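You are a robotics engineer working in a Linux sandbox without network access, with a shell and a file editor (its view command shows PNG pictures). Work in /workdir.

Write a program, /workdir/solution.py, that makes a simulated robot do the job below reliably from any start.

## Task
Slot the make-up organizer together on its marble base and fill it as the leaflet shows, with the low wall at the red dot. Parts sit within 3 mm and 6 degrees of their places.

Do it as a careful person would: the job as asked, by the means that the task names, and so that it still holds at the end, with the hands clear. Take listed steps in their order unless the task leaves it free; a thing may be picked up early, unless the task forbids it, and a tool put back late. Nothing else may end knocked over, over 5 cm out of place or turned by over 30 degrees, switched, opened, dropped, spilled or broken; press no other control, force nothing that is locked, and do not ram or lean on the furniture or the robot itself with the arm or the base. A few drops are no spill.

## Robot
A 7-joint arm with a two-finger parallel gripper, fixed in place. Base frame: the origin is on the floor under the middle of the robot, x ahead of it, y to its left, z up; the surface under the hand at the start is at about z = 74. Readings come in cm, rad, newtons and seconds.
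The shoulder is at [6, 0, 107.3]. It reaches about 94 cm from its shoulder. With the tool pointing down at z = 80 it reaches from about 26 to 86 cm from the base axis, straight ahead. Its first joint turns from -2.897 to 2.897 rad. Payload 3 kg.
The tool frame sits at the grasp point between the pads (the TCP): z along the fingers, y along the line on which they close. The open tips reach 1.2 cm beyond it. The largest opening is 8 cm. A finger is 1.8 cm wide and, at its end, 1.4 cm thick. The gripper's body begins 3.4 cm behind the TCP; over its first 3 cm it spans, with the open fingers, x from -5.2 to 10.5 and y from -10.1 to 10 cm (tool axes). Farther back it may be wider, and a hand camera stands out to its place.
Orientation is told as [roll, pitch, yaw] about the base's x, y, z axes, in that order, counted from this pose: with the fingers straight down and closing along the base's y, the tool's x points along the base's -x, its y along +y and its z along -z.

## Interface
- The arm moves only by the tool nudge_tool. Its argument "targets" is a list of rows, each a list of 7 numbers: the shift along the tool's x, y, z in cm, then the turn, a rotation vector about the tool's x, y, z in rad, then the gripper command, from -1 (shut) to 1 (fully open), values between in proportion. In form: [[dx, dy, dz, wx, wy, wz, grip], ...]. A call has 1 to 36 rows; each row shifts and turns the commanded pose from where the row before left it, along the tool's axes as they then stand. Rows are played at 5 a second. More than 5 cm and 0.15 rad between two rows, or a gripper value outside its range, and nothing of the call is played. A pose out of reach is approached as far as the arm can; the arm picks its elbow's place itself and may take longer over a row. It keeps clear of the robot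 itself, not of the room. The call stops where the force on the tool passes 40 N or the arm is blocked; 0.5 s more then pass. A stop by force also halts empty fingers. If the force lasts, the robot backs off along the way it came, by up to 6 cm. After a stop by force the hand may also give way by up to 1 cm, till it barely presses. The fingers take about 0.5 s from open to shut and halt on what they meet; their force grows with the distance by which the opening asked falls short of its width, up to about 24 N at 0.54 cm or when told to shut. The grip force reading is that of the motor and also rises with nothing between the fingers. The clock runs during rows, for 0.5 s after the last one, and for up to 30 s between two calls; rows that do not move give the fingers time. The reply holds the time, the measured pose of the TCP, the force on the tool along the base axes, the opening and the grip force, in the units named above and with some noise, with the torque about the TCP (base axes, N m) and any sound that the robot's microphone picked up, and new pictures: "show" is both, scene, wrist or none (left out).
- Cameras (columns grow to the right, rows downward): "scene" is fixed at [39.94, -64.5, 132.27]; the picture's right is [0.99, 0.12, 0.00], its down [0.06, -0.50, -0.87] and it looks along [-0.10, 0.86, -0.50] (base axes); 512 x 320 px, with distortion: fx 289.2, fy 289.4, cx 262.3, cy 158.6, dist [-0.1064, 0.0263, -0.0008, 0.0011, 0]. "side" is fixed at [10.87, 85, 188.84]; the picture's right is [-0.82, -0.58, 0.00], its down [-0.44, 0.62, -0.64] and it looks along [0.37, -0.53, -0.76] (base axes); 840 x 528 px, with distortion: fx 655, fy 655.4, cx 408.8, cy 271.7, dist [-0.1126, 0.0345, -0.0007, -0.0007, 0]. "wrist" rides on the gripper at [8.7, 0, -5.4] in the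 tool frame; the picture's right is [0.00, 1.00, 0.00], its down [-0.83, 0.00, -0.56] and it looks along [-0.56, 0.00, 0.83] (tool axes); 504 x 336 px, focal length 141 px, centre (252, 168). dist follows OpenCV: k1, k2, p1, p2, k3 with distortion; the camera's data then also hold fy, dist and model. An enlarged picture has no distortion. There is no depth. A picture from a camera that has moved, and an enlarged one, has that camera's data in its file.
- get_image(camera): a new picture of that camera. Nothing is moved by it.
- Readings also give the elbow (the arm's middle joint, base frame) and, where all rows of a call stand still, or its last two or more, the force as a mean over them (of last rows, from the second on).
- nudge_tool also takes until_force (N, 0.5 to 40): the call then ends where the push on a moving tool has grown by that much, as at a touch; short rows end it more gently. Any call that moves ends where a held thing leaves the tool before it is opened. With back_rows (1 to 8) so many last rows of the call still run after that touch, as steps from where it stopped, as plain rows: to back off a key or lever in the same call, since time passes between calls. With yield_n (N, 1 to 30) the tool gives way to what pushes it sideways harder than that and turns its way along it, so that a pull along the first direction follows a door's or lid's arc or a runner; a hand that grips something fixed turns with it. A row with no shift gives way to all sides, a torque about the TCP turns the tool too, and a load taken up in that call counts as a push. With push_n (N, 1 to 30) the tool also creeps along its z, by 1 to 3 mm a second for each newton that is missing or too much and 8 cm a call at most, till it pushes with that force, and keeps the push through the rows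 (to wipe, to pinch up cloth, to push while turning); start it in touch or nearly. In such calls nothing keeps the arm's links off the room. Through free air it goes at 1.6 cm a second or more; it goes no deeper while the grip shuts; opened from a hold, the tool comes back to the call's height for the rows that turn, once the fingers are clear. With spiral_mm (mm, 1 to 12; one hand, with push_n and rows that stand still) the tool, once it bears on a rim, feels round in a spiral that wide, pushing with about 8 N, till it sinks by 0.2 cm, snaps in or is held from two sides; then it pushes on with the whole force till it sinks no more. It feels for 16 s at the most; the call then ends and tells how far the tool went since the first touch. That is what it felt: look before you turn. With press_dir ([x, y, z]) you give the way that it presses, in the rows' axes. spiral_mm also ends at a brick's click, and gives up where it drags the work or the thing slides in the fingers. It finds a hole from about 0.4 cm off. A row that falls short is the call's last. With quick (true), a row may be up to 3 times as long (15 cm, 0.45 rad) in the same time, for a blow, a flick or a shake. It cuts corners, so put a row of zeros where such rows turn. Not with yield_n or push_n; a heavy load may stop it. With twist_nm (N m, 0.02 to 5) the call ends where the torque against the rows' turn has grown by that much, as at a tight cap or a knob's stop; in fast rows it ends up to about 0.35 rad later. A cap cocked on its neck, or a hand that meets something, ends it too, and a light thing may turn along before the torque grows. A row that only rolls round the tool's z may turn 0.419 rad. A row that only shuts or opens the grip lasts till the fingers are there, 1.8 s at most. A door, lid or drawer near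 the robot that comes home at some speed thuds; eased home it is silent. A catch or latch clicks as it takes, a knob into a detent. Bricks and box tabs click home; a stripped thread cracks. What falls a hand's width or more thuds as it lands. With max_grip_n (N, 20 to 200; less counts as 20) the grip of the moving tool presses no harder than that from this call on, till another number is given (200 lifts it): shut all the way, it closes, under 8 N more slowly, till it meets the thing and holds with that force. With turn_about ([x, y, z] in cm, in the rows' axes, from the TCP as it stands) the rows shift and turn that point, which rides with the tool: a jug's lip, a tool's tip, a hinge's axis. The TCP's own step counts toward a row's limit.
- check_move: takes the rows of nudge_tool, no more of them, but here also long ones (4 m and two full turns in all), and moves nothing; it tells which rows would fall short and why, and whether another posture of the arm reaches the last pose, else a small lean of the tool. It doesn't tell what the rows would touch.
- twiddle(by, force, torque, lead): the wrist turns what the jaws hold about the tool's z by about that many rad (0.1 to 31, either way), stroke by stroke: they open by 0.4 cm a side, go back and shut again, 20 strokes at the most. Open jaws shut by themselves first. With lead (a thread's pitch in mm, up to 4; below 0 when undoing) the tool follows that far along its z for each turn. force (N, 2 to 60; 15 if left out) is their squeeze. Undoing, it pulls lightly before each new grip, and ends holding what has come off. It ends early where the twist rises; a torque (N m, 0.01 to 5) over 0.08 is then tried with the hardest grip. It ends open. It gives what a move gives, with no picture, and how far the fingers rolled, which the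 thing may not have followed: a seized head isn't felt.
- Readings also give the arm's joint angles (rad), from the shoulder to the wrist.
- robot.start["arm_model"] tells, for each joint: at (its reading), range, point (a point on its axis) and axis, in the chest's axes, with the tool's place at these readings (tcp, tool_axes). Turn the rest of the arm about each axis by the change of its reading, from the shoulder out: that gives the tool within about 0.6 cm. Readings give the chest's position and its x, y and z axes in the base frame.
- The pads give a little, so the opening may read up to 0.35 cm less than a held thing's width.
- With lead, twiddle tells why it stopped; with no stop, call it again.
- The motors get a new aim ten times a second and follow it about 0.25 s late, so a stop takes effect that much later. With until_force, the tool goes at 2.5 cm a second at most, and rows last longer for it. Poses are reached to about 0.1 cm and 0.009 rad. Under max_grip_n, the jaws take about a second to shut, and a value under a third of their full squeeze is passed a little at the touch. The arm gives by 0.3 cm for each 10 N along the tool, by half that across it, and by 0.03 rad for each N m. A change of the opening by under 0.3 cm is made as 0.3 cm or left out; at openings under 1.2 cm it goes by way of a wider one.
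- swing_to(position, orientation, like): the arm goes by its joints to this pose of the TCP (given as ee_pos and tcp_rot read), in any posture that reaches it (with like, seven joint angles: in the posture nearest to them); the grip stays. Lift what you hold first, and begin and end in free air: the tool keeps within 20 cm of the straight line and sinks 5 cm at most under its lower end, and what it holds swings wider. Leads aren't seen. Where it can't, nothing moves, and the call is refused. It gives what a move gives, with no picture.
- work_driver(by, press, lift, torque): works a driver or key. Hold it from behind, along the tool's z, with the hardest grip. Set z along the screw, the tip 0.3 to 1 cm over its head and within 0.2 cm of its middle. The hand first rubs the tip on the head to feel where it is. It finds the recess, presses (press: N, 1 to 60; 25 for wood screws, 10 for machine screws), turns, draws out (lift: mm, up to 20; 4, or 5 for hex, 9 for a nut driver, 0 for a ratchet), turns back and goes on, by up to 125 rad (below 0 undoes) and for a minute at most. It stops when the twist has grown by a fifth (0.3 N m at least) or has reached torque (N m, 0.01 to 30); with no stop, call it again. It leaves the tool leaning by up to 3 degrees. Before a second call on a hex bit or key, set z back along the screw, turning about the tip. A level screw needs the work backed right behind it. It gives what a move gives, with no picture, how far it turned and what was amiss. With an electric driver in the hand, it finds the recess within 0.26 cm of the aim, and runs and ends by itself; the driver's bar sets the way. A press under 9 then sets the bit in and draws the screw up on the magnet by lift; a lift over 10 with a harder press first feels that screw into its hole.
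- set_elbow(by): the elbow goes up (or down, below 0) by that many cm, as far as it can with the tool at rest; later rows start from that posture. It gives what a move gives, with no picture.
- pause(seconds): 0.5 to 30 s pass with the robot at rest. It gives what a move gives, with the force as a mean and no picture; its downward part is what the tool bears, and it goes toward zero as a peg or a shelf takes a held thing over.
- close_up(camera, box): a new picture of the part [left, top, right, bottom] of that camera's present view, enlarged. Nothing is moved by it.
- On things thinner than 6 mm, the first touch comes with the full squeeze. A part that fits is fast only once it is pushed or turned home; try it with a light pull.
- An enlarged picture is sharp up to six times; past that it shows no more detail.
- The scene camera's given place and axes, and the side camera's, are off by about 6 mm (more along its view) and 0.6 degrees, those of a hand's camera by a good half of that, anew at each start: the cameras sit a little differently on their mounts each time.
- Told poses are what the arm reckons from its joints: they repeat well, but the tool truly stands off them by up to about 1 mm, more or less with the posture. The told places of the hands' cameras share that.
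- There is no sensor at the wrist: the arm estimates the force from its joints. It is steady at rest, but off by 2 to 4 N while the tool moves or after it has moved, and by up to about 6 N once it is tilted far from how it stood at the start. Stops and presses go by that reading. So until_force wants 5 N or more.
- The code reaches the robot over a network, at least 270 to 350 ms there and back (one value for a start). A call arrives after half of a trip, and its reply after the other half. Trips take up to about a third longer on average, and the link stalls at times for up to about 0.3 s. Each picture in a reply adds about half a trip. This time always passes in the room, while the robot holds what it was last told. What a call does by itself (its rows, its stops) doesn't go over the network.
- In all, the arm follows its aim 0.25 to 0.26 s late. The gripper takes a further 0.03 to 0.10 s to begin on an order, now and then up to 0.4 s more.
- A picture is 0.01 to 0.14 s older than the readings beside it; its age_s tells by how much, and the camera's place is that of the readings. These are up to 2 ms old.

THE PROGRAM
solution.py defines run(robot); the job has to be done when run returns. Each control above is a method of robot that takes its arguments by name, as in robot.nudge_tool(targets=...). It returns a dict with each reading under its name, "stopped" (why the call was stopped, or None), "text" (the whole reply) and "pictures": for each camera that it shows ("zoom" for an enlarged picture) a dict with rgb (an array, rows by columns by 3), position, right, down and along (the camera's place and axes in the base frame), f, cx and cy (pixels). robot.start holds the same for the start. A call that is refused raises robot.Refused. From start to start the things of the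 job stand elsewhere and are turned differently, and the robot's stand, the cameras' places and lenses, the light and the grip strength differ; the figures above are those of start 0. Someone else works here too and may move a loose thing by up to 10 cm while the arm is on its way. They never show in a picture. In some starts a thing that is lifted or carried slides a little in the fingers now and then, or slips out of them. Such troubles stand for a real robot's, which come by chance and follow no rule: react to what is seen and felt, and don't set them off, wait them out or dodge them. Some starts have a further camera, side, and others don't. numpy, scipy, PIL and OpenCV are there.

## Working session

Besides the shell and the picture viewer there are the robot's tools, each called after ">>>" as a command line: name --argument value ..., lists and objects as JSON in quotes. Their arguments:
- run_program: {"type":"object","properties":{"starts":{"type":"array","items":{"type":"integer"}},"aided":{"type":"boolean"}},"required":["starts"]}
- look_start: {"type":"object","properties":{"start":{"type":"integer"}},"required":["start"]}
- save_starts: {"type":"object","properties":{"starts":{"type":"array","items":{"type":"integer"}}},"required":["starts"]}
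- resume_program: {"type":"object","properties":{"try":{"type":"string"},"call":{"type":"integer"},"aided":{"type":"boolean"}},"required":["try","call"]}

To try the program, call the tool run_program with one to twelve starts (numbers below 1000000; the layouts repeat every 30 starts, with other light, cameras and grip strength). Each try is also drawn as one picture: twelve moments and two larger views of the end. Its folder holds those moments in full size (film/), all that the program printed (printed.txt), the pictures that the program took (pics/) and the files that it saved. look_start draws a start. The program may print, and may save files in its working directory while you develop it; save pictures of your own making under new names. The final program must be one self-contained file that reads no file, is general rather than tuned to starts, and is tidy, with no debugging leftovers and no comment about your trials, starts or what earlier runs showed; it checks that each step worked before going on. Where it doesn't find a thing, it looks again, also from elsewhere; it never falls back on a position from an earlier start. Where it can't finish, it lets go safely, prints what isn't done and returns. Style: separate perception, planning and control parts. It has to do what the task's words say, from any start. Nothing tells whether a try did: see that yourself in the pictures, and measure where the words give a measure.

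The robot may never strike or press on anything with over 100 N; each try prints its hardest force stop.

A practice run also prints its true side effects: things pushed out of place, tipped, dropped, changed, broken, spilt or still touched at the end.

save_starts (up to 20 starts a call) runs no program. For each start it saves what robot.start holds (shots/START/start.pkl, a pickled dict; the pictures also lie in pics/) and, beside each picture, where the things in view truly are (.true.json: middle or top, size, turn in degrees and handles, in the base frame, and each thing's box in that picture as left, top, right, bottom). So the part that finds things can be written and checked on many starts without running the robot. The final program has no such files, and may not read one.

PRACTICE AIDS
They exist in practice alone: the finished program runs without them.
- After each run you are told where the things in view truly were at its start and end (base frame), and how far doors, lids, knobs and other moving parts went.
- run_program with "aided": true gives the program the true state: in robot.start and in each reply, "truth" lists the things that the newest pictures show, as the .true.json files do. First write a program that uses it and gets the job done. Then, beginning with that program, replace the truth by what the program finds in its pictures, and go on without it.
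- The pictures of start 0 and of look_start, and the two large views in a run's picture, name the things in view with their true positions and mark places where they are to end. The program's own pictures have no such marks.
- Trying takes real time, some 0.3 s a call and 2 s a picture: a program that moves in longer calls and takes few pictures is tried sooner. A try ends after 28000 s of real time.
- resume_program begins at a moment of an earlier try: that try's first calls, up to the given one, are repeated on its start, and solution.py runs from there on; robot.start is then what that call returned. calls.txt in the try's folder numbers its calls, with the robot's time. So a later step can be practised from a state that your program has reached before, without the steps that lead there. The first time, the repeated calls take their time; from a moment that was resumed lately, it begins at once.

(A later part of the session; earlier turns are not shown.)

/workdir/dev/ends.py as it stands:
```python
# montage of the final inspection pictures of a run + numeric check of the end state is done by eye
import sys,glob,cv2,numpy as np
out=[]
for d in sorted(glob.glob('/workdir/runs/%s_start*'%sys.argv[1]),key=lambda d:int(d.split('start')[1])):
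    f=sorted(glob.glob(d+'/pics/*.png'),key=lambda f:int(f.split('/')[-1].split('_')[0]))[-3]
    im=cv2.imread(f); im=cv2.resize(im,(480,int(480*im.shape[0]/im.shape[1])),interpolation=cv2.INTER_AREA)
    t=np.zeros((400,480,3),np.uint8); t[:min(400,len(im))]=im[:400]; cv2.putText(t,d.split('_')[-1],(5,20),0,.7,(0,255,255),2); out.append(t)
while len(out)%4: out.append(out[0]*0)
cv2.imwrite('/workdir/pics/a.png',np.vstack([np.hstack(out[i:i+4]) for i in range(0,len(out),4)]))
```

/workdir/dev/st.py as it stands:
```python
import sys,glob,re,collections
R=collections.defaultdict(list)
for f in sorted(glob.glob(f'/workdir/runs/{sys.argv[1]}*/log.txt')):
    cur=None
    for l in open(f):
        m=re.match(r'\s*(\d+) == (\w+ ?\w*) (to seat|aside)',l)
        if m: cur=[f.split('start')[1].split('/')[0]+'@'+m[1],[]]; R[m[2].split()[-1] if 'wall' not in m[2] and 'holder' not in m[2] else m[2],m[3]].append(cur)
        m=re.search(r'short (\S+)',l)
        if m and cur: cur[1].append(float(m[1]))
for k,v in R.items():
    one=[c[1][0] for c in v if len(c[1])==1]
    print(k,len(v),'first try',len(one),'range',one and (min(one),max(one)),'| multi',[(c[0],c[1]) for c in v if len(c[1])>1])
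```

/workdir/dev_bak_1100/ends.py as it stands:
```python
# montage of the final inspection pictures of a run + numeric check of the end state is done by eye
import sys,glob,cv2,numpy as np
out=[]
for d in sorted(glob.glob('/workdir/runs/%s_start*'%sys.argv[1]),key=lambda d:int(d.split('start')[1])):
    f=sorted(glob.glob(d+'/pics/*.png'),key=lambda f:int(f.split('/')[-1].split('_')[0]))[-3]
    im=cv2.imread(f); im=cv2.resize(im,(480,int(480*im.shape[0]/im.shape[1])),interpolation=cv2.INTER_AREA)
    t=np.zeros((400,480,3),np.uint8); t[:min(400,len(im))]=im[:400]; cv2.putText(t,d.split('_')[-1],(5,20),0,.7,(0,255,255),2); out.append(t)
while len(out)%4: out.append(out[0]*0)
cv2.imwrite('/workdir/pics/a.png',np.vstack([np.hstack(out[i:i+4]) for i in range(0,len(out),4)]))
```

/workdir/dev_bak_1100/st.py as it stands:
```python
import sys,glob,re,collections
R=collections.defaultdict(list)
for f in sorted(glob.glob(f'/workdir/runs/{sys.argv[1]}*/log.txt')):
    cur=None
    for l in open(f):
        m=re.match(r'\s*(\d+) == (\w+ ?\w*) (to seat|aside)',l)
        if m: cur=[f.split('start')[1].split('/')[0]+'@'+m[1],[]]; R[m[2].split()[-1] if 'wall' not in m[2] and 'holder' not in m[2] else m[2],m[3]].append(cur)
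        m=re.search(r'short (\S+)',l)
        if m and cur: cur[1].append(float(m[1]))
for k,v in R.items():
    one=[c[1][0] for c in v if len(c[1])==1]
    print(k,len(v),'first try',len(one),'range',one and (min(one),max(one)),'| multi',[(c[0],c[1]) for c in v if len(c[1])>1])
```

>>> run_program --starts '[222,223,224,225,226,227,228,229,230,231,232,233]'

```text
start 222: the program ran to its end; ended at 1400 s after 861 calls; force stops 0; side effects: none; picture: runs/023_start222/film.png
truly, at the start (base frame, cm): low white wall middle [68.9, 32.0, 77.0], turned -90.0 degrees; medium white wall middle [73.1, 32.0, 77.7], turned -90.0 degrees; tall white wall middle [77.3, 32.0, 78.4], turned -90.0 degrees; sloped pink wall middle [64.7, 32.0, 78.2], turned -90.0 degrees; sloped pink wall middle [60.5, 32.0, 78.2], turned -90.0 degrees; sloped pink wall middle [56.3, 32.0, 78.2], turned -90.0 degrees; sloped pink wall middle [52.1, 32.0, 78.2], turned -90.0 degrees; dark brush holder middle [47.7, 16.3, 78.2], turned -5.0 degrees; dark brush holder middle [68.5, -14.0, 78.5], turned -112.0 degrees; square foundation bottle middle [66.2, -38.5, 79.6], turned 147.0 degrees; pale lipstick holder middle [68.1, -27.9, 77.5], turned 156.0 degrees; pale lipstick holder middle [48.0, -29.8, 77.3], turned -72.0 degrees; pale lipstick holder middle [85.2, -25.5, 76.7], turned -132.0 degrees; square red lipstick middle [54.5, -17.8, 78.5], turned 134.0 degrees; square orange lipstick middle [75.6, 5.4, 78.5], turned 113.0 degrees; square purple lipstick middle [42.4, -27.2, 77.7], turned 127.0 degrees
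truly, at the end (base frame, cm): low white wall middle [58.2, 6.1, 77.7], turned -90.0 degrees; medium white wall middle [63.7, 6.1, 78.4], turned -90.0 degrees; tall white wall middle [69.2, 6.1, 79.1], turned -90.0 degrees; sloped pink wall middle [63.7, 14.3, 79.7], turned 0.0 degrees; sloped pink wall middle [63.7, 8.9, 79.7], turned 0.0 degrees; sloped pink wall middle [63.8, 3.3, 79.7], turned 0.0 degrees; sloped pink wall middle [63.8, -2.2, 79.7], turned 0.0 degrees; dark brush holder middle [66.5, 11.6, 80.3], turned -180.0 degrees; dark brush holder middle [66.6, 0.5, 80.3], turned 90.0 degrees; square foundation bottle middle [66.5, 6.1, 82.2], turned 0.0 degrees; pale lipstick holder middle [61.0, 0.6, 79.3], turned -180.0 degrees; pale lipstick holder middle [60.8, 11.7, 79.3], turned 90.0 degrees; pale lipstick holder middle [61.0, 6.2, 79.3], turned 89.0 degrees; square red lipstick middle [60.8, 11.6, 82.7], turned -180.0 degrees; square orange lipstick middle [61.0, 6.1, 82.7], turned 89.0 degrees; square purple lipstick middle [60.9, 0.5, 82.7], turned -180.0 degrees
216 the medium wall slipped out of the fingers
The organizer is assembled and filled.

start 223: the program ran to its end; ended at 1415 s after 885 calls; force stops 0; side effects: none; picture: runs/023_start223/film.png
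truly, at the start (base frame, cm): low white wall middle [68.9, 32.0, 77.0], turned -90.0 degrees; medium white wall middle [73.1, 32.0, 77.7], turned -90.0 degrees; tall white wall middle [77.3, 32.0, 78.4], turned -90.0 degrees; sloped pink wall middle [64.7, 32.0, 78.2], turned -90.0 degrees; sloped pink wall middle [60.5, 32.0, 78.2], turned -90.0 degrees; sloped pink wall middle [56.3, 32.0, 78.2], turned -90.0 degrees; sloped pink wall middle [52.1, 32.0, 78.2], turned -90.0 degrees; dark brush holder middle [68.5, -22.1, 78.5], turned 139.0 degrees; dark brush holder middle [88.5, -24.3, 77.7], turned -54.0 degrees; square foundation bottle middle [53.9, -40.4, 76.4], turned -63.0 degrees; pale lipstick holder middle [55.1, -14.5, 77.5], turned 82.0 degrees; pale lipstick holder middle [39.1, -10.2, 76.7], turned 135.0 degrees; pale lipstick holder middle [41.7, -18.1, 76.7], turned 71.0 degrees; square red lipstick middle [52.1, -21.9, 78.5], turned -16.0 degrees; square orange lipstick middle [76.1, -10.0, 78.5], turned -138.0 degrees; square purple lipstick middle [64.0, -38.5, 77.7], turned -61.0 degrees
truly, at the end (base frame, cm): low white wall middle [58.3, 6.0, 77.7], turned -90.0 degrees; medium white wall middle [63.8, 6.0, 78.4], turned -90.0 degrees; tall white wall middle [69.3, 6.1, 79.1], turned -90.0 degrees; sloped pink wall middle [63.8, 14.3, 79.7], turned 0.0 degrees; sloped pink wall middle [63.8, 8.8, 79.7], turned 0.0 degrees; sloped pink wall middle [63.8, 3.3, 79.7], turned 0.0 degrees; sloped pink wall middle [63.8, -2.3, 79.7], turned 0.0 degrees; dark brush holder middle [66.6, 11.6, 80.3], turned -180.0 degrees; dark brush holder middle [66.6, 0.5, 80.3], turned 90.0 degrees; square foundation bottle middle [66.5, 6.0, 82.2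], turned -91.0 degrees; pale lipstick holder middle [60.9, 6.1, 79.3], turned 0.0 degrees; pale lipstick holder middle [61.0, 11.5, 79.3], turned 0.0 degrees; pale lipstick holder middle [61.0, 0.4, 79.3], turned -90.0 degrees; square red lipstick middle [61.0, 11.5, 82.7], turned 90.0 degrees; square orange lipstick middle [61.0, 6.1, 82.7], turned -90.0 degrees; square purple lipstick middle [61.1, 0.5, 82.7], turned 90.0 degrees
675 the dark holder slipped out of the fingers
1009 the pale holder slipped out of the fingers
The organizer is assembled and filled.

start 224: the program ran to its end; ended at 1599 s after 970 calls; force stops 0; side effects: none; picture: runs/023_start224/film.png
truly, at the start (base frame, cm): low white wall middle [73.9, 32.0, 77.0], turned -90.0 degrees; medium white wall middle [78.1, 32.0, 77.7], turned -90.0 degrees; tall white wall middle [82.3, 32.0, 78.4], turned -90.0 degrees; sloped pink wall middle [69.7, 32.0, 78.2], turned -90.0 degrees; sloped pink wall middle [65.5, 32.0, 78.2], turned -90.0 degrees; sloped pink wall middle [61.3, 32.0, 78.2], turned -90.0 degrees; sloped pink wall middle [57.1, 32.0, 78.2], turned -90.0 degrees; dark brush holder middle [52.4, -27.1, 78.2], turned -89.0 degrees; dark brush holder middle [54.6, 7.5, 78.5], turned 7.0 degrees; square foundation bottle middle [45.2, -20.5, 76.4], turned 94.0 degrees; pale lipstick holder middle [70.0, -42.0, 76.7], turned -119.0 degrees; pale lipstick holder middle [91.8, -24.0, 76.7], turned 87.0 degrees; pale lipstick holder middle [62.8, -20.9, 77.5], turned 16.0 degrees; square red lipstick middle [62.8, -37.8, 77.7], turned -6.0 degrees; square orange lipstick middle [82.5, -3.7, 78.5], turned 127.0 degrees; square purple lipstick middle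 [47.8, -4.1, 77.7], turned 27.0 degrees
truly, at the end (base frame, cm): low white wall middle [63.3, 6.1, 77.7], turned -90.0 degrees; medium white wall middle [68.7, 6.1, 78.4], turned -90.0 degrees; tall white wall middle [74.3, 6.1, 79.1], turned -90.0 degrees; sloped pink wall middle [68.8, 8.9, 79.7], turned 0.0 degrees; sloped pink wall middle [68.8, 14.4, 79.7], turned 0.0 degrees; sloped pink wall middle [68.8, 3.3, 79.7], turned 0.0 degrees; sloped pink wall middle [68.8, -2.2, 79.7], turned 0.0 degrees; dark brush holder middle [71.6, 0.5, 80.3], turned 90.0 degrees; dark brush holder middle [71.6, 11.6, 80.3], turned -180.0 degrees; square foundation bottle middle [71.6, 6.0, 82.2], turned 0.0 degrees; pale lipstick holder middle [65.9, 0.6, 79.3], turned -90.0 degrees; pale lipstick holder middle [66.0, 6.1, 79.3], turned 90.0 degrees; pale lipstick holder middle [66.0, 11.6, 79.3], turned -180.0 degrees; square red lipstick middle [66.0, 11.6, 82.7], turned 90.0 degrees; square orange lipstick middle [66.0, 6.2, 82.7], turned 0.0 degrees; square purple lipstick middle [66.0, 0.6, 82.7], turned 0.0 degrees
158 the tall wall slipped out of the fingers
476 the pink wall slipped out of the fingers
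673 the pink wall isn't as it was
The organizer is assembled and filled.

start 225: the program ran to its end; ended at 1274 s after 777 calls; force stops 0; side effects: none; picture: runs/023_start225/film.png
truly, at the start (base frame, cm): low white wall middle [68.9, 42.0, 77.0], turned -90.0 degrees; medium white wall middle [73.1, 42.0, 77.7], turned -90.0 degrees; tall white wall middle [77.3, 42.0, 78.4], turned -90.0 degrees; sloped pink wall middle [64.7, 42.0, 78.2], turned -90.0 degrees; sloped pink wall middle [60.5, 42.0, 78.2], turned -90.0 degrees; sloped pink wall middle [56.3, 42.0, 78.2], turned -90.0 degrees; sloped pink wall middle [52.1, 42.0, 78.2], turned -90.0 degrees; dark brush holder middle [78.9, -28.8, 77.7], turned -99.0 degrees; dark brush holder middle [41.8, -6.4, 77.7], turned 24.0 degrees; square foundation bottle middle [63.6, -9.9, 80.4], turned 89.0 degrees; pale lipstick holder middle [47.2, 9.4, 77.2], turned 28.0 degrees; pale lipstick holder middle [50.7, -14.6, 77.5], turned -158.0 degrees; pale lipstick holder middle [87.3, -13.2, 76.7], turned 81.0 degrees; square red lipstick middle [48.1, -28.3, 75.0], turned -174.0 degrees; square orange lipstick middle [72.0, -8.2, 78.5], turned 21.0 degrees; square purple lipstick middle [44.6, 19.9, 75.0], turned -102.0 degrees
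truly, at the end (base frame, cm): low white wall middle [58.2, 16.0, 77.7], turned -90.0 degrees; medium white wall middle [63.7, 16.0, 78.4], turned -90.0 degrees; tall white wall middle [69.2, 16.0, 79.1], turned -90.0 degrees; sloped pink wall middle [63.7, 24.3, 79.7], turned 0.0 degrees; sloped pink wall middle [63.7, 18.8, 79.7], turned 0.0 degrees; sloped pink wall middle [63.7, 13.2, 79.7], turned 0.0 degrees; sloped pink wall middle [63.7, 7.7, 79.7], turned 0.0 degrees; dark brush holder middle [66.5, 10.6, 80.3], turned 0.0 degrees; dark brush holder middle [66.4, 21.5, 80.3], turned -179.0 degrees; square foundation bottle middle [66.6, 16.0, 82.2], turned 90.0 degrees; pale lipstick holder middle [60.8, 21.5, 79.3], turned -180.0 degrees; pale lipstick holder middle [61.0, 10.4, 79.3], turned 91.0 degrees; pale lipstick holder middle [60.9, 15.9, 79.3], turned 90.0 degrees; square red lipstick middle [60.8, 21.4, 82.7], turned -179.0 degrees; square orange lipstick middle [60.8, 15.8, 82.7], turned -90.0 degrees; square purple lipstick middle [61.0, 10.4, 82.7], turned -179.0 degrees
786 the pale holder slipped out of the fingers
The organizer is assembled and filled.

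start 226: the program ran to its end; ended at 1508 s after 967 calls; force stops 0; side effects: none; picture: runs/023_start226/film.png
truly, at the start (base frame, cm): low white wall middle [73.9, 32.0, 77.0], turned -90.0 degrees; medium white wall middle [78.1, 32.0, 77.7], turned -90.0 degrees; tall white wall middle [82.3, 32.0, 78.4], turned -90.0 degrees; sloped pink wall middle [69.7, 32.0, 78.2], turned -90.0 degrees; sloped pink wall middle [65.5, 32.0, 78.2], turned -90.0 degrees; sloped pink wall middle [61.3, 32.0, 78.2], turned -90.0 degrees; sloped pink wall middle [57.1, 32.0, 78.2], turned -90.0 degrees; dark brush holder middle [65.2, -9.6, 78.5], turned -60.0 degrees; dark brush holder middle [55.5, -20.3, 78.5], turned -97.0 degrees; square foundation bottle middle [64.1, -20.4, 80.4], turned 2.0 degrees; pale lipstick holder middle [54.8, -4.0, 77.5], turned 165.0 degrees; pale lipstick holder middle [67.1, -39.6, 76.7], turned -32.0 degrees; pale lipstick holder middle [78.5, -38.0, 76.7], turned -22.0 degrees; square red lipstick middle [46.4, -8.6, 77.7], turned 144.0 degrees; square orange lipstick middle [81.0, 2.9, 78.5], turned -55.0 degrees; square purple lipstick middle [85.0, -32.0, 78.5], turned -142.0 degrees
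truly, at the end (base frame, cm): low white wall middle [63.2, 6.0, 77.7], turned -90.0 degrees; medium white wall middle [68.8, 6.0, 78.4], turned -90.0 degrees; tall white wall middle [74.3, 6.0, 79.1], turned -90.0 degrees; sloped pink wall middle [68.8, 14.3, 79.7], turned 0.0 degrees; sloped pink wall middle [68.8, 8.8, 79.7], turned 0.0 degrees; sloped pink wall middle [68.8, 3.2, 79.7], turned 0.0 degrees; sloped pink wall middle [68.8, -2.3, 79.7], turned 0.0 degrees; dark brush holder middle [71.5, 0.5, 80.3], turned 90.0 degrees; dark brush holder middle [71.6, 11.5, 80.3], turned 90.0 degrees; square foundation bottle middle [71.5, 6.1, 82.2], turned -180.0 degrees; pale lipstick holder middle [66.0, 11.5, 79.3], turned 0.0 degrees; pale lipstick holder middle [65.9, 0.5, 79.3], turned 90.0 degrees; pale lipstick holder middle [66.0, 5.9, 79.3], turned 0.0 degrees; square red lipstick middle [66.0, 11.5, 82.7], turned 180.0 degrees; square orange lipstick middle [66.0, 5.9, 82.7], turned -90.0 degrees; square purple lipstick middle [66.0, 0.6, 82.7], turned -180.0 degrees
1235 the purple lipstick doesn't go in
The organizer is assembled and filled.

start 227: the program ran to its end; ended at 1245 s after 786 calls; force stops 0; side effects: none; picture: runs/023_start227/film.png
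truly, at the start (base frame, cm): low white wall middle [68.9, 47.0, 77.0], turned -90.0 degrees; medium white wall middle [73.1, 47.0, 77.7], turned -90.0 degrees; tall white wall middle [77.3, 47.0, 78.4], turned -90.0 degrees; sloped pink wall middle [64.7, 47.0, 78.2], turned -90.0 degrees; sloped pink wall middle [60.5, 47.0, 78.2], turned -90.0 degrees; sloped pink wall middle [56.3, 47.0, 78.2], turned -90.0 degrees; sloped pink wall middle [52.1, 47.0, 78.2], turned -90.0 degrees; dark brush holder middle [68.7, 3.5, 78.5], turned -90.0 degrees; dark brush holder middle [89.6, -8.3, 77.7], turned 146.0 degrees; square foundation bottle middle [53.8, -23.4, 79.6], turned 22.0 degrees; pale lipstick holder middle [41.7, 13.7, 76.7], turned -137.0 degrees; pale lipstick holder middle [50.9, 13.5, 77.5], turned 163.0 degrees; pale lipstick holder middle [75.9, 2.8, 77.5], turned 28.0 degrees; square red lipstick middle [43.8, 4.4, 77.7], turned 25.0 degrees; square orange lipstick middle [67.8, -11.6, 78.5], turned 94.0 degrees; square purple lipstick middle [65.4, -7.5, 78.5], turned 122.0 degrees
truly, at the end (base frame, cm): low white wall middle [58.2, 21.0, 77.7], turned -90.0 degrees; medium white wall middle [63.8, 21.0, 78.4], turned -90.0 degrees; tall white wall middle [69.3, 20.9, 79.1], turned -90.0 degrees; sloped pink wall middle [63.8, 29.2, 79.7], turned 0.0 degrees; sloped pink wall middle [63.8, 23.8, 79.7], turned 0.0 degrees; sloped pink wall middle [63.8, 18.2, 79.7], turned 0.0 degrees; sloped pink wall middle [63.8, 12.7, 79.7], turned 0.0 degrees; dark brush holder middle [66.5, 26.5, 80.3], turned 90.0 degrees; dark brush holder middle [66.6, 15.5, 80.3], turned 180.0 degrees; square foundation bottle middle [66.5, 21.0, 82.2], turned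 0.0 degrees; pale lipstick holder middle [61.0, 21.1, 79.3], turned 0.0 degrees; pale lipstick holder middle [61.0, 26.6, 79.3], turned 0.0 degrees; pale lipstick holder middle [61.0, 15.5, 79.3], turned 90.0 degrees; square red lipstick middle [61.1, 26.6, 82.7], turned 0.0 degrees; square orange lipstick middle [61.1, 21.2, 82.7], turned 90.0 degrees; square purple lipstick middle [61.1, 15.6, 82.7], turned 90.0 degrees
773 the pale holder seems to have been moved
The organizer is assembled and filled.

start 228: the program ran to its end; ended at 1231 s after 738 calls; force stops 0; side effects: none; picture: runs/023_start228/film.png
truly, at the start (base frame, cm): low white wall middle [68.9, 37.0, 77.0], turned -90.0 degrees; medium white wall middle [73.1, 37.0, 77.7], turned -90.0 degrees; tall white wall middle [77.3, 37.0, 78.4], turned -90.0 degrees; sloped pink wall middle [64.7, 37.0, 78.2], turned -90.0 degrees; sloped pink wall middle [60.5, 37.0, 78.2], turned -90.0 degrees; sloped pink wall middle [56.3, 37.0, 78.2], turned -90.0 degrees; sloped pink wall middle [52.1, 37.0, 78.2], turned -90.0 degrees; dark brush holder middle [47.6, 18.0, 78.3], turned -133.0 degrees; dark brush holder middle [77.2, -33.4, 77.7], turned 31.0 degrees; square foundation bottle middle [45.7, -2.4, 79.9], turned -164.0 degrees; pale lipstick holder middle [76.9, 13.5, 77.5], turned 180.0 degrees; pale lipstick holder middle [42.4, -18.1, 76.7], turned -32.0 degrees; pale lipstick holder middle [51.8, -34.3, 76.7], turned 168.0 degrees; square red lipstick middle [49.7, 8.0, 78.5], turned -99.0 degrees; square orange lipstick middle [74.9, -2.4, 78.5], turned -76.0 degrees; square purple lipstick middle [40.5, -5.4, 77.7], turned 99.0 degrees
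truly, at the end (base frame, cm): low white wall middle [58.2, 11.0, 77.7], turned -90.0 degrees; medium white wall middle [63.7, 11.0, 78.4], turned -90.0 degrees; tall white wall middle [69.2, 11.0, 79.1], turned -90.0 degrees; sloped pink wall middle [63.7, 19.3, 79.7], turned 0.0 degrees; sloped pink wall middle [63.7, 13.8, 79.7], turned 0.0 degrees; sloped pink wall middle [63.7, 8.3, 79.7], turned 0.0 degrees; sloped pink wall middle [63.7, 2.8, 79.7], turned 0.0 degrees; dark brush holder middle [66.6, 16.5, 80.3], turned 0.0 degrees; dark brush holder middle [66.6, 5.5, 80.3], turned 90.0 degrees; square foundation bottle middle [66.4, 11.2, 82.2], turned 180.0 degrees; pale lipstick holder middle [60.9, 11.1, 79.3], turned 180.0 degrees; pale lipstick holder middle [60.9, 16.5, 79.3], turned 180.0 degrees; pale lipstick holder middle [60.8, 5.6, 79.3], turned 0.0 degrees; square red lipstick middle [60.9, 16.6, 82.7], turned -91.0 degrees; square orange lipstick middle [61.0, 11.1, 82.7], turned -90.0 degrees; square purple lipstick middle [60.8, 5.7, 82.7], turned -90.0 degrees
The organizer is assembled and filled.

start 229: the program ran to its end; ended at 1270 s after 764 calls; force stops 0; side effects: none; picture: runs/023_start229/film.png
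truly, at the start (base frame, cm): low white wall middle [68.9, 37.0, 77.0], turned -90.0 degrees; medium white wall middle [73.1, 37.0, 77.7], turned -90.0 degrees; tall white wall middle [77.3, 37.0, 78.4], turned -90.0 degrees; sloped pink wall middle [64.7, 37.0, 78.2], turned -90.0 degrees; sloped pink wall middle [60.5, 37.0, 78.2], turned -90.0 degrees; sloped pink wall middle [56.3, 37.0, 78.2], turned -90.0 degrees; sloped pink wall middle [52.1, 37.0, 78.2], turned -90.0 degrees; dark brush holder middle [49.4, -22.4, 78.5], turned -135.0 degrees; dark brush holder middle [66.2, -31.2, 77.7], turned 53.0 degrees; square foundation bottle middle [56.5, -5.6, 80.4], turned -111.0 degrees; pale lipstick holder middle [60.3, -13.5, 77.5], turned 28.0 degrees; pale lipstick holder middle [50.4, 8.2, 77.5], turned 167.0 degrees; pale lipstick holder middle [82.3, -35.4, 76.7], turned 54.0 degrees; square red lipstick middle [79.8, -25.9, 78.5], turned 80.0 degrees; square orange lipstick middle [44.5, -8.6, 75.0], turned -88.0 degrees; square purple lipstick middle [43.2, -1.3, 75.0], turned -98.0 degrees
truly, at the end (base frame, cm): low white wall middle [58.2, 11.0, 77.7], turned -90.0 degrees; medium white wall middle [63.7, 11.0, 78.4], turned -90.0 degrees; tall white wall middle [69.3, 11.0, 79.1], turned -90.0 degrees; sloped pink wall middle [63.8, 19.3, 79.7], turned 0.0 degrees; sloped pink wall middle [63.8, 13.8, 79.7], turned 0.0 degrees; sloped pink wall middle [63.8, 8.3, 79.7], turned 0.0 degrees; sloped pink wall middle [63.8, 2.8, 79.7], turned 0.0 degrees; dark brush holder middle [66.6, 16.6, 80.3], turned 90.0 degrees; dark brush holder middle [66.6, 5.6, 80.3], turned -90.0 degrees; square foundation bottle middle [66.6, 11.1, 82.2], turned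 -90.0 degrees; pale lipstick holder middle [61.1, 5.6, 79.3], turned 179.0 degrees; pale lipstick holder middle [60.9, 16.6, 79.3], turned 0.0 degrees; pale lipstick holder middle [61.1, 11.1, 79.3], turned 89.0 degrees; square red lipstick middle [60.9, 16.7, 82.7], turned -1.0 degrees; square orange lipstick middle [61.1, 11.1, 82.7], turned 89.0 degrees; square purple lipstick middle [61.1, 5.6, 82.7], turned 89.0 degrees
The organizer is assembled and filled.

start 230: the program ran to its end; ended at 1452 s after 847 calls; force stops 0; side effects: none; picture: runs/023_start230/film.png
truly, at the start (base frame, cm): low white wall middle [73.9, 32.0, 77.0], turned -90.0 degrees; medium white wall middle [78.1, 32.0, 77.7], turned -90.0 degrees; tall white wall middle [82.3, 32.0, 78.4], turned -90.0 degrees; sloped pink wall middle [69.7, 32.0, 78.2], turned -90.0 degrees; sloped pink wall middle [65.5, 32.0, 78.2], turned -90.0 degrees; sloped pink wall middle [61.3, 32.0, 78.2], turned -90.0 degrees; sloped pink wall middle [57.1, 32.0, 78.2], turned -90.0 degrees; dark brush holder middle [62.3, -12.7, 78.5], turned -13.0 degrees; dark brush holder middle [90.8, -22.3, 77.7], turned 179.0 degrees; square foundation bottle middle [73.7, -24.6, 80.4], turned -113.0 degrees; pale lipstick holder middle [47.7, -4.9, 76.7], turned -9.0 degrees; pale lipstick holder middle [71.5, -11.9, 77.5], turned 33.0 degrees; pale lipstick holder middle [55.7, -30.8, 77.5], turned 69.0 degrees; square red lipstick middle [45.4, -15.0, 77.7], turned 99.0 degrees; square orange lipstick middle [78.7, -37.1, 77.7], turned 109.0 degrees; square purple lipstick middle [81.3, -7.3, 78.5], turned 171.0 degrees
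truly, at the end (base frame, cm): low white wall middle [63.2, 6.1, 77.7], turned -90.0 degrees; medium white wall middle [68.7, 6.1, 78.4], turned -90.0 degrees; tall white wall middle [74.2, 6.1, 79.1], turned -90.0 degrees; sloped pink wall middle [68.7, 14.4, 79.7], turned 0.0 degrees; sloped pink wall middle [68.7, 8.8, 79.7], turned 0.0 degrees; sloped pink wall middle [68.7, 3.4, 79.7], turned 0.0 degrees; sloped pink wall middle [68.8, -2.2, 79.7], turned 0.0 degrees; dark brush holder middle [71.5, 11.5, 80.3], turned 0.0 degrees; dark brush holder middle [71.4, 0.6, 80.3], turned -180.0 degrees; square foundation bottle middle [71.4, 6.1, 82.2], turned 0.0 degrees; pale lipstick holder middle [65.9, 11.5, 79.3], turned 90.0 degrees; pale lipstick holder middle [65.9, 6.1, 79.3], turned -89.0 degrees; pale lipstick holder middle [66.0, 0.6, 79.3], turned 90.0 degrees; square red lipstick middle [65.8, 11.5, 82.7], turned 0.0 degrees; square orange lipstick middle [66.0, 6.1, 82.7], turned -89.0 degrees; square purple lipstick middle [66.0, 0.5, 82.7], turned 0.0 degrees
The organizer is assembled and filled.

start 231: the program ran to its end; ended at 1326 s after 797 calls; force stops 0; side effects: none; picture: runs/023_start231/film.png
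truly, at the start (base frame, cm): low white wall middle [68.9, 37.0, 77.0], turned -90.0 degrees; medium white wall middle [73.1, 37.0, 77.7], turned -90.0 degrees; tall white wall middle [77.3, 37.0, 78.4], turned -90.0 degrees; sloped pink wall middle [64.7, 37.0, 78.2], turned -90.0 degrees; sloped pink wall middle [60.5, 37.0, 78.2], turned -90.0 degrees; sloped pink wall middle [56.3, 37.0, 78.2], turned -90.0 degrees; sloped pink wall middle [52.1, 37.0, 78.2], turned -90.0 degrees; dark brush holder middle [76.7, 0.8, 78.5], turned -8.0 degrees; dark brush holder middle [86.7, -25.7, 77.7], turned -64.0 degrees; square foundation bottle middle [70.1, -13.5, 80.4], turned -157.0 degrees; pale lipstick holder middle [50.9, -29.5, 77.3], turned 149.0 degrees; pale lipstick holder middle [54.1, -13.7, 77.5], turned -75.0 degrees; pale lipstick holder middle [72.1, -32.7, 76.7], turned -64.0 degrees; square red lipstick middle [64.6, -33.9, 77.7], turned -6.0 degrees; square orange lipstick middle [78.7, -25.9, 78.5], turned -95.0 degrees; square purple lipstick middle [41.9, -6.0, 77.7], turned -43.0 degrees
truly, at the end (base frame, cm): low white wall middle [58.3, 11.0, 77.7], turned -90.0 degrees; medium white wall middle [63.8, 11.0, 78.4], turned -90.0 degrees; tall white wall middle [69.3, 11.1, 79.1], turned -90.0 degrees; sloped pink wall middle [63.8, 19.3, 79.7], turned 0.0 degrees; sloped pink wall middle [63.8, 13.8, 79.7], turned 0.0 degrees; sloped pink wall middle [63.8, 8.3, 79.7], turned 0.0 degrees; sloped pink wall middle [63.8, 2.8, 79.7], turned 0.0 degrees; dark brush holder middle [66.6, 16.6, 80.3], turned -180.0 degrees; dark brush holder middle [66.6, 5.7, 80.3], turned -90.0 degrees; square foundation bottle middle [66.5, 11.0, 82.2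], turned 90.0 degrees; pale lipstick holder middle [61.0, 5.6, 79.3], turned -90.0 degrees; pale lipstick holder middle [60.9, 16.6, 79.3], turned 90.0 degrees; pale lipstick holder middle [61.1, 11.1, 79.3], turned 90.0 degrees; square red lipstick middle [60.9, 16.6, 82.7], turned -90.0 degrees; square orange lipstick middle [61.1, 11.1, 82.7], turned 90.0 degrees; square purple lipstick middle [61.1, 5.6, 82.7], turned -180.0 degrees
The organizer is assembled and filled.

start 232: the program ran to its end; ended at 1382 s after 884 calls; force stops 0; side effects: none; picture: runs/023_start232/film.png
truly, at the start (base frame, cm): low white wall middle [68.9, 37.0, 77.0], turned -90.0 degrees; medium white wall middle [73.1, 37.0, 77.7], turned -90.0 degrees; tall white wall middle [77.3, 37.0, 78.4], turned -90.0 degrees; sloped pink wall middle [64.7, 37.0, 78.2], turned -90.0 degrees; sloped pink wall middle [60.5, 37.0, 78.2], turned -90.0 degrees; sloped pink wall middle [56.3, 37.0, 78.2], turned -90.0 degrees; sloped pink wall middle [52.1, 37.0, 78.2], turned -90.0 degrees; dark brush holder middle [57.7, -34.5, 77.7], turned 67.0 degrees; dark brush holder middle [89.0, -28.1, 77.7], turned 124.0 degrees; square foundation bottle middle [58.2, -16.5, 80.4], turned -166.0 degrees; pale lipstick holder middle [46.3, -9.9, 76.7], turned 180.0 degrees; pale lipstick holder middle [60.6, -6.7, 77.5], turned -32.0 degrees; pale lipstick holder middle [67.3, -32.3, 76.7], turned 162.0 degrees; square red lipstick middle [75.0, -9.0, 78.5], turned 11.0 degrees; square orange lipstick middle [53.7, -22.2, 78.5], turned 86.0 degrees; square purple lipstick middle [49.5, -21.7, 78.5], turned 109.0 degrees
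truly, at the end (base frame, cm): low white wall middle [58.2, 10.9, 77.7], turned -90.0 degrees; medium white wall middle [63.7, 11.0, 78.4], turned -90.0 degrees; tall white wall middle [69.2, 11.0, 79.1], turned -90.0 degrees; sloped pink wall middle [63.7, 19.3, 79.7], turned 0.0 degrees; sloped pink wall middle [63.7, 13.7, 79.7], turned 1.0 degrees; sloped pink wall middle [63.7, 8.2, 79.7], turned 0.0 degrees; sloped pink wall middle [63.8, 2.8, 79.7], turned 0.0 degrees; dark brush holder middle [66.5, 16.4, 80.3], turned -90.0 degrees; dark brush holder middle [66.6, 5.4, 80.3], turned 90.0 degrees; square foundation bottle middle [66.6, 11.0, 82.2], turned -180.0 degrees; pale lipstick holder middle [61.0, 16.5, 79.3], turned 91.0 degrees; pale lipstick holder middle [60.9, 5.5, 79.3], turned 91.0 degrees; pale lipstick holder middle [61.0, 10.9, 79.3], turned -90.0 degrees; square red lipstick middle [61.1, 16.5, 82.7], turned -89.0 degrees; square orange lipstick middle [61.0, 11.0, 82.7], turned 90.0 degrees; square purple lipstick middle [60.9, 5.5, 82.7], turned -89.0 degrees
599 the dark holder slipped out of the fingers
871 the pale holder slipped out of the fingers
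1110 the orange lipstick slipped out of the fingers
The organizer is assembled and filled.

start 233: the program ran to its end; ended at 1482 s after 892 calls; force stops 0; side effects: none; picture: runs/023_start233/film.png
truly, at the start (base frame, cm): low white wall middle [68.9, 47.0, 77.0], turned -90.0 degrees; medium white wall middle [73.1, 47.0, 77.7], turned -90.0 degrees; tall white wall middle [77.3, 47.0, 78.4], turned -90.0 degrees; sloped pink wall middle [64.7, 47.0, 78.2], turned -90.0 degrees; sloped pink wall middle [60.5, 47.0, 78.2], turned -90.0 degrees; sloped pink wall middle [56.3, 47.0, 78.2], turned -90.0 degrees; sloped pink wall middle [52.1, 47.0, 78.2], turned -90.0 degrees; dark brush holder middle [76.4, 12.8, 78.5], turned -142.0 degrees; dark brush holder middle [47.1, -16.5, 78.2], turned -151.0 degrees; square foundation bottle middle [70.2, -4.3, 80.4], turned -76.0 degrees; pale lipstick holder middle [47.8, 26.9, 77.2], turned 88.0 degrees; pale lipstick holder middle [59.9, 3.1, 77.5], turned -108.0 degrees; pale lipstick holder middle [92.7, -6.7, 76.7], turned 105.0 degrees; square red lipstick middle [45.5, 14.7, 77.7], turned -51.0 degrees; square orange lipstick middle [45.2, 4.2, 77.7], turned 84.0 degrees; square purple lipstick middle [59.1, -22.8, 77.7], turned 117.0 degrees
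truly, at the end (base frame, cm): low white wall middle [58.3, 20.9, 77.7], turned -90.0 degrees; medium white wall middle [63.8, 21.0, 78.4], turned -90.0 degrees; tall white wall middle [69.3, 21.0, 79.1], turned -90.0 degrees; sloped pink wall middle [63.8, 29.2, 79.7], turned 0.0 degrees; sloped pink wall middle [63.8, 23.7, 79.7], turned 0.0 degrees; sloped pink wall middle [63.8, 18.2, 79.7], turned 0.0 degrees; sloped pink wall middle [63.8, 12.7, 79.7], turned 0.0 degrees; dark brush holder middle [66.6, 15.5, 80.3], turned 0.0 degrees; dark brush holder middle [66.6, 26.5, 80.3], turned 0.0 degrees; square foundation bottle middle [66.5, 21.0, 82.2], turned 90.0 degrees; pale lipstick holder middle [61.1, 26.5, 79.3], turned -90.0 degrees; pale lipstick holder middle [61.0, 15.5, 79.3], turned 0.0 degrees; pale lipstick holder middle [61.0, 21.0, 79.3], turned 90.0 degrees; square red lipstick middle [61.1, 26.5, 82.7], turned -180.0 degrees; square orange lipstick middle [61.1, 21.0, 82.7], turned 90.0 degrees; square purple lipstick middle [61.1, 15.5, 82.7], turned -180.0 degrees
The organizer is assembled and filled.
```

```bash
cd /workdir; export OMP_NUM_THREADS=1 OPENBLAS_NUM_THREADS=1; python3 dev/ends.py 023; grep -h TROUBLE runs/023_*/log.txt | head -40; python3 dev/st.py 023 | tail -60
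```

```text
 373 TROUBLE the medium wall slipped out of the fingers
 780 TROUBLE the dark holder slipped out of the fingers
1043 TROUBLE the pale holder slipped out of the fingers
 334 TROUBLE the tall wall slipped out of the fingers
 637 TROUBLE the pink wall slipped out of the fingers
 852 TROUBLE the pink wall isn't as it was
 896 TROUBLE the pale holder slipped out of the fingers
1259 TROUBLE the purple lipstick doesn't go in
 872 TROUBLE the pale holder seems to have been moved
 713 TROUBLE the dark holder slipped out of the fingers
 923 TROUBLE the pale holder slipped out of the fingers
1096 TROUBLE the orange lipstick slipped out of the fingers
('tall wall', 'to seat') 13 first try 11 range (-0.3, 0.04) | multi [('230@293', [0.31, -0.06])]
('medium wall', 'to seat') 13 first try 12 range (-0.3, 0.05) | multi []
('low wall', 'to seat') 12 first try 12 range (-0.3, 0.07) | multi []
('pink wall', 'to seat') 49 first try 48 range (-0.49, 0.09) | multi []
('dark holder', 'to seat') 25 first try 21 range (-0.46, 0.05) | multi [('223@803', [5.08, -0.11]), ('228@655', [5.82, -0.03]), ('233@745', [5.72, 5.76, 3.93, 5.75, 5.75, -0.05])]
('bottle', 'to seat') 12 first try 12 range (-0.3, 0.13) | multi []
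('pale holder', 'to seat') 40 first try 33 range (-0.04, 0.08) | multi [('222@1051', [2.18, 0.01]), ('229@821', [2.0, -0.02]), ('232@989', [2.45, 0.04])]
('pale holder', 'aside') 2 first try 2 range (-0.3, -0.3) | multi []
('lipstick', 'to seat') 38 first try 36 range (-0.5, 0.16) | multi [('226@1028', [2.6, 2.62, 2.58, 2.57, 2.64, 2.6, 2.64, 2.56, 2.64, 2.61, 2.63, 2.56, 2.64, 2.63, 0.26])]
('brush', 'to seat') 24 first try 23 range (-0.3, 0.11) | multi [('225@1135', [3.77, -0.3])]
('dark holder', 'aside') 5 first try 4 range (-0.1, 0.07) | multi []
('pink wall', 'aside') 2 first try 2 range (0.04, 0.14) | multi []
('brush', 'aside') 6 first try 6 range (-0.3, 0.3) | multi []
('bottle', 'aside') 1 first try 1 range (0.14, 0.14) | multi []
('lipstick', 'aside') 1 first try 1 range (0.1, 0.1) | multi []
```

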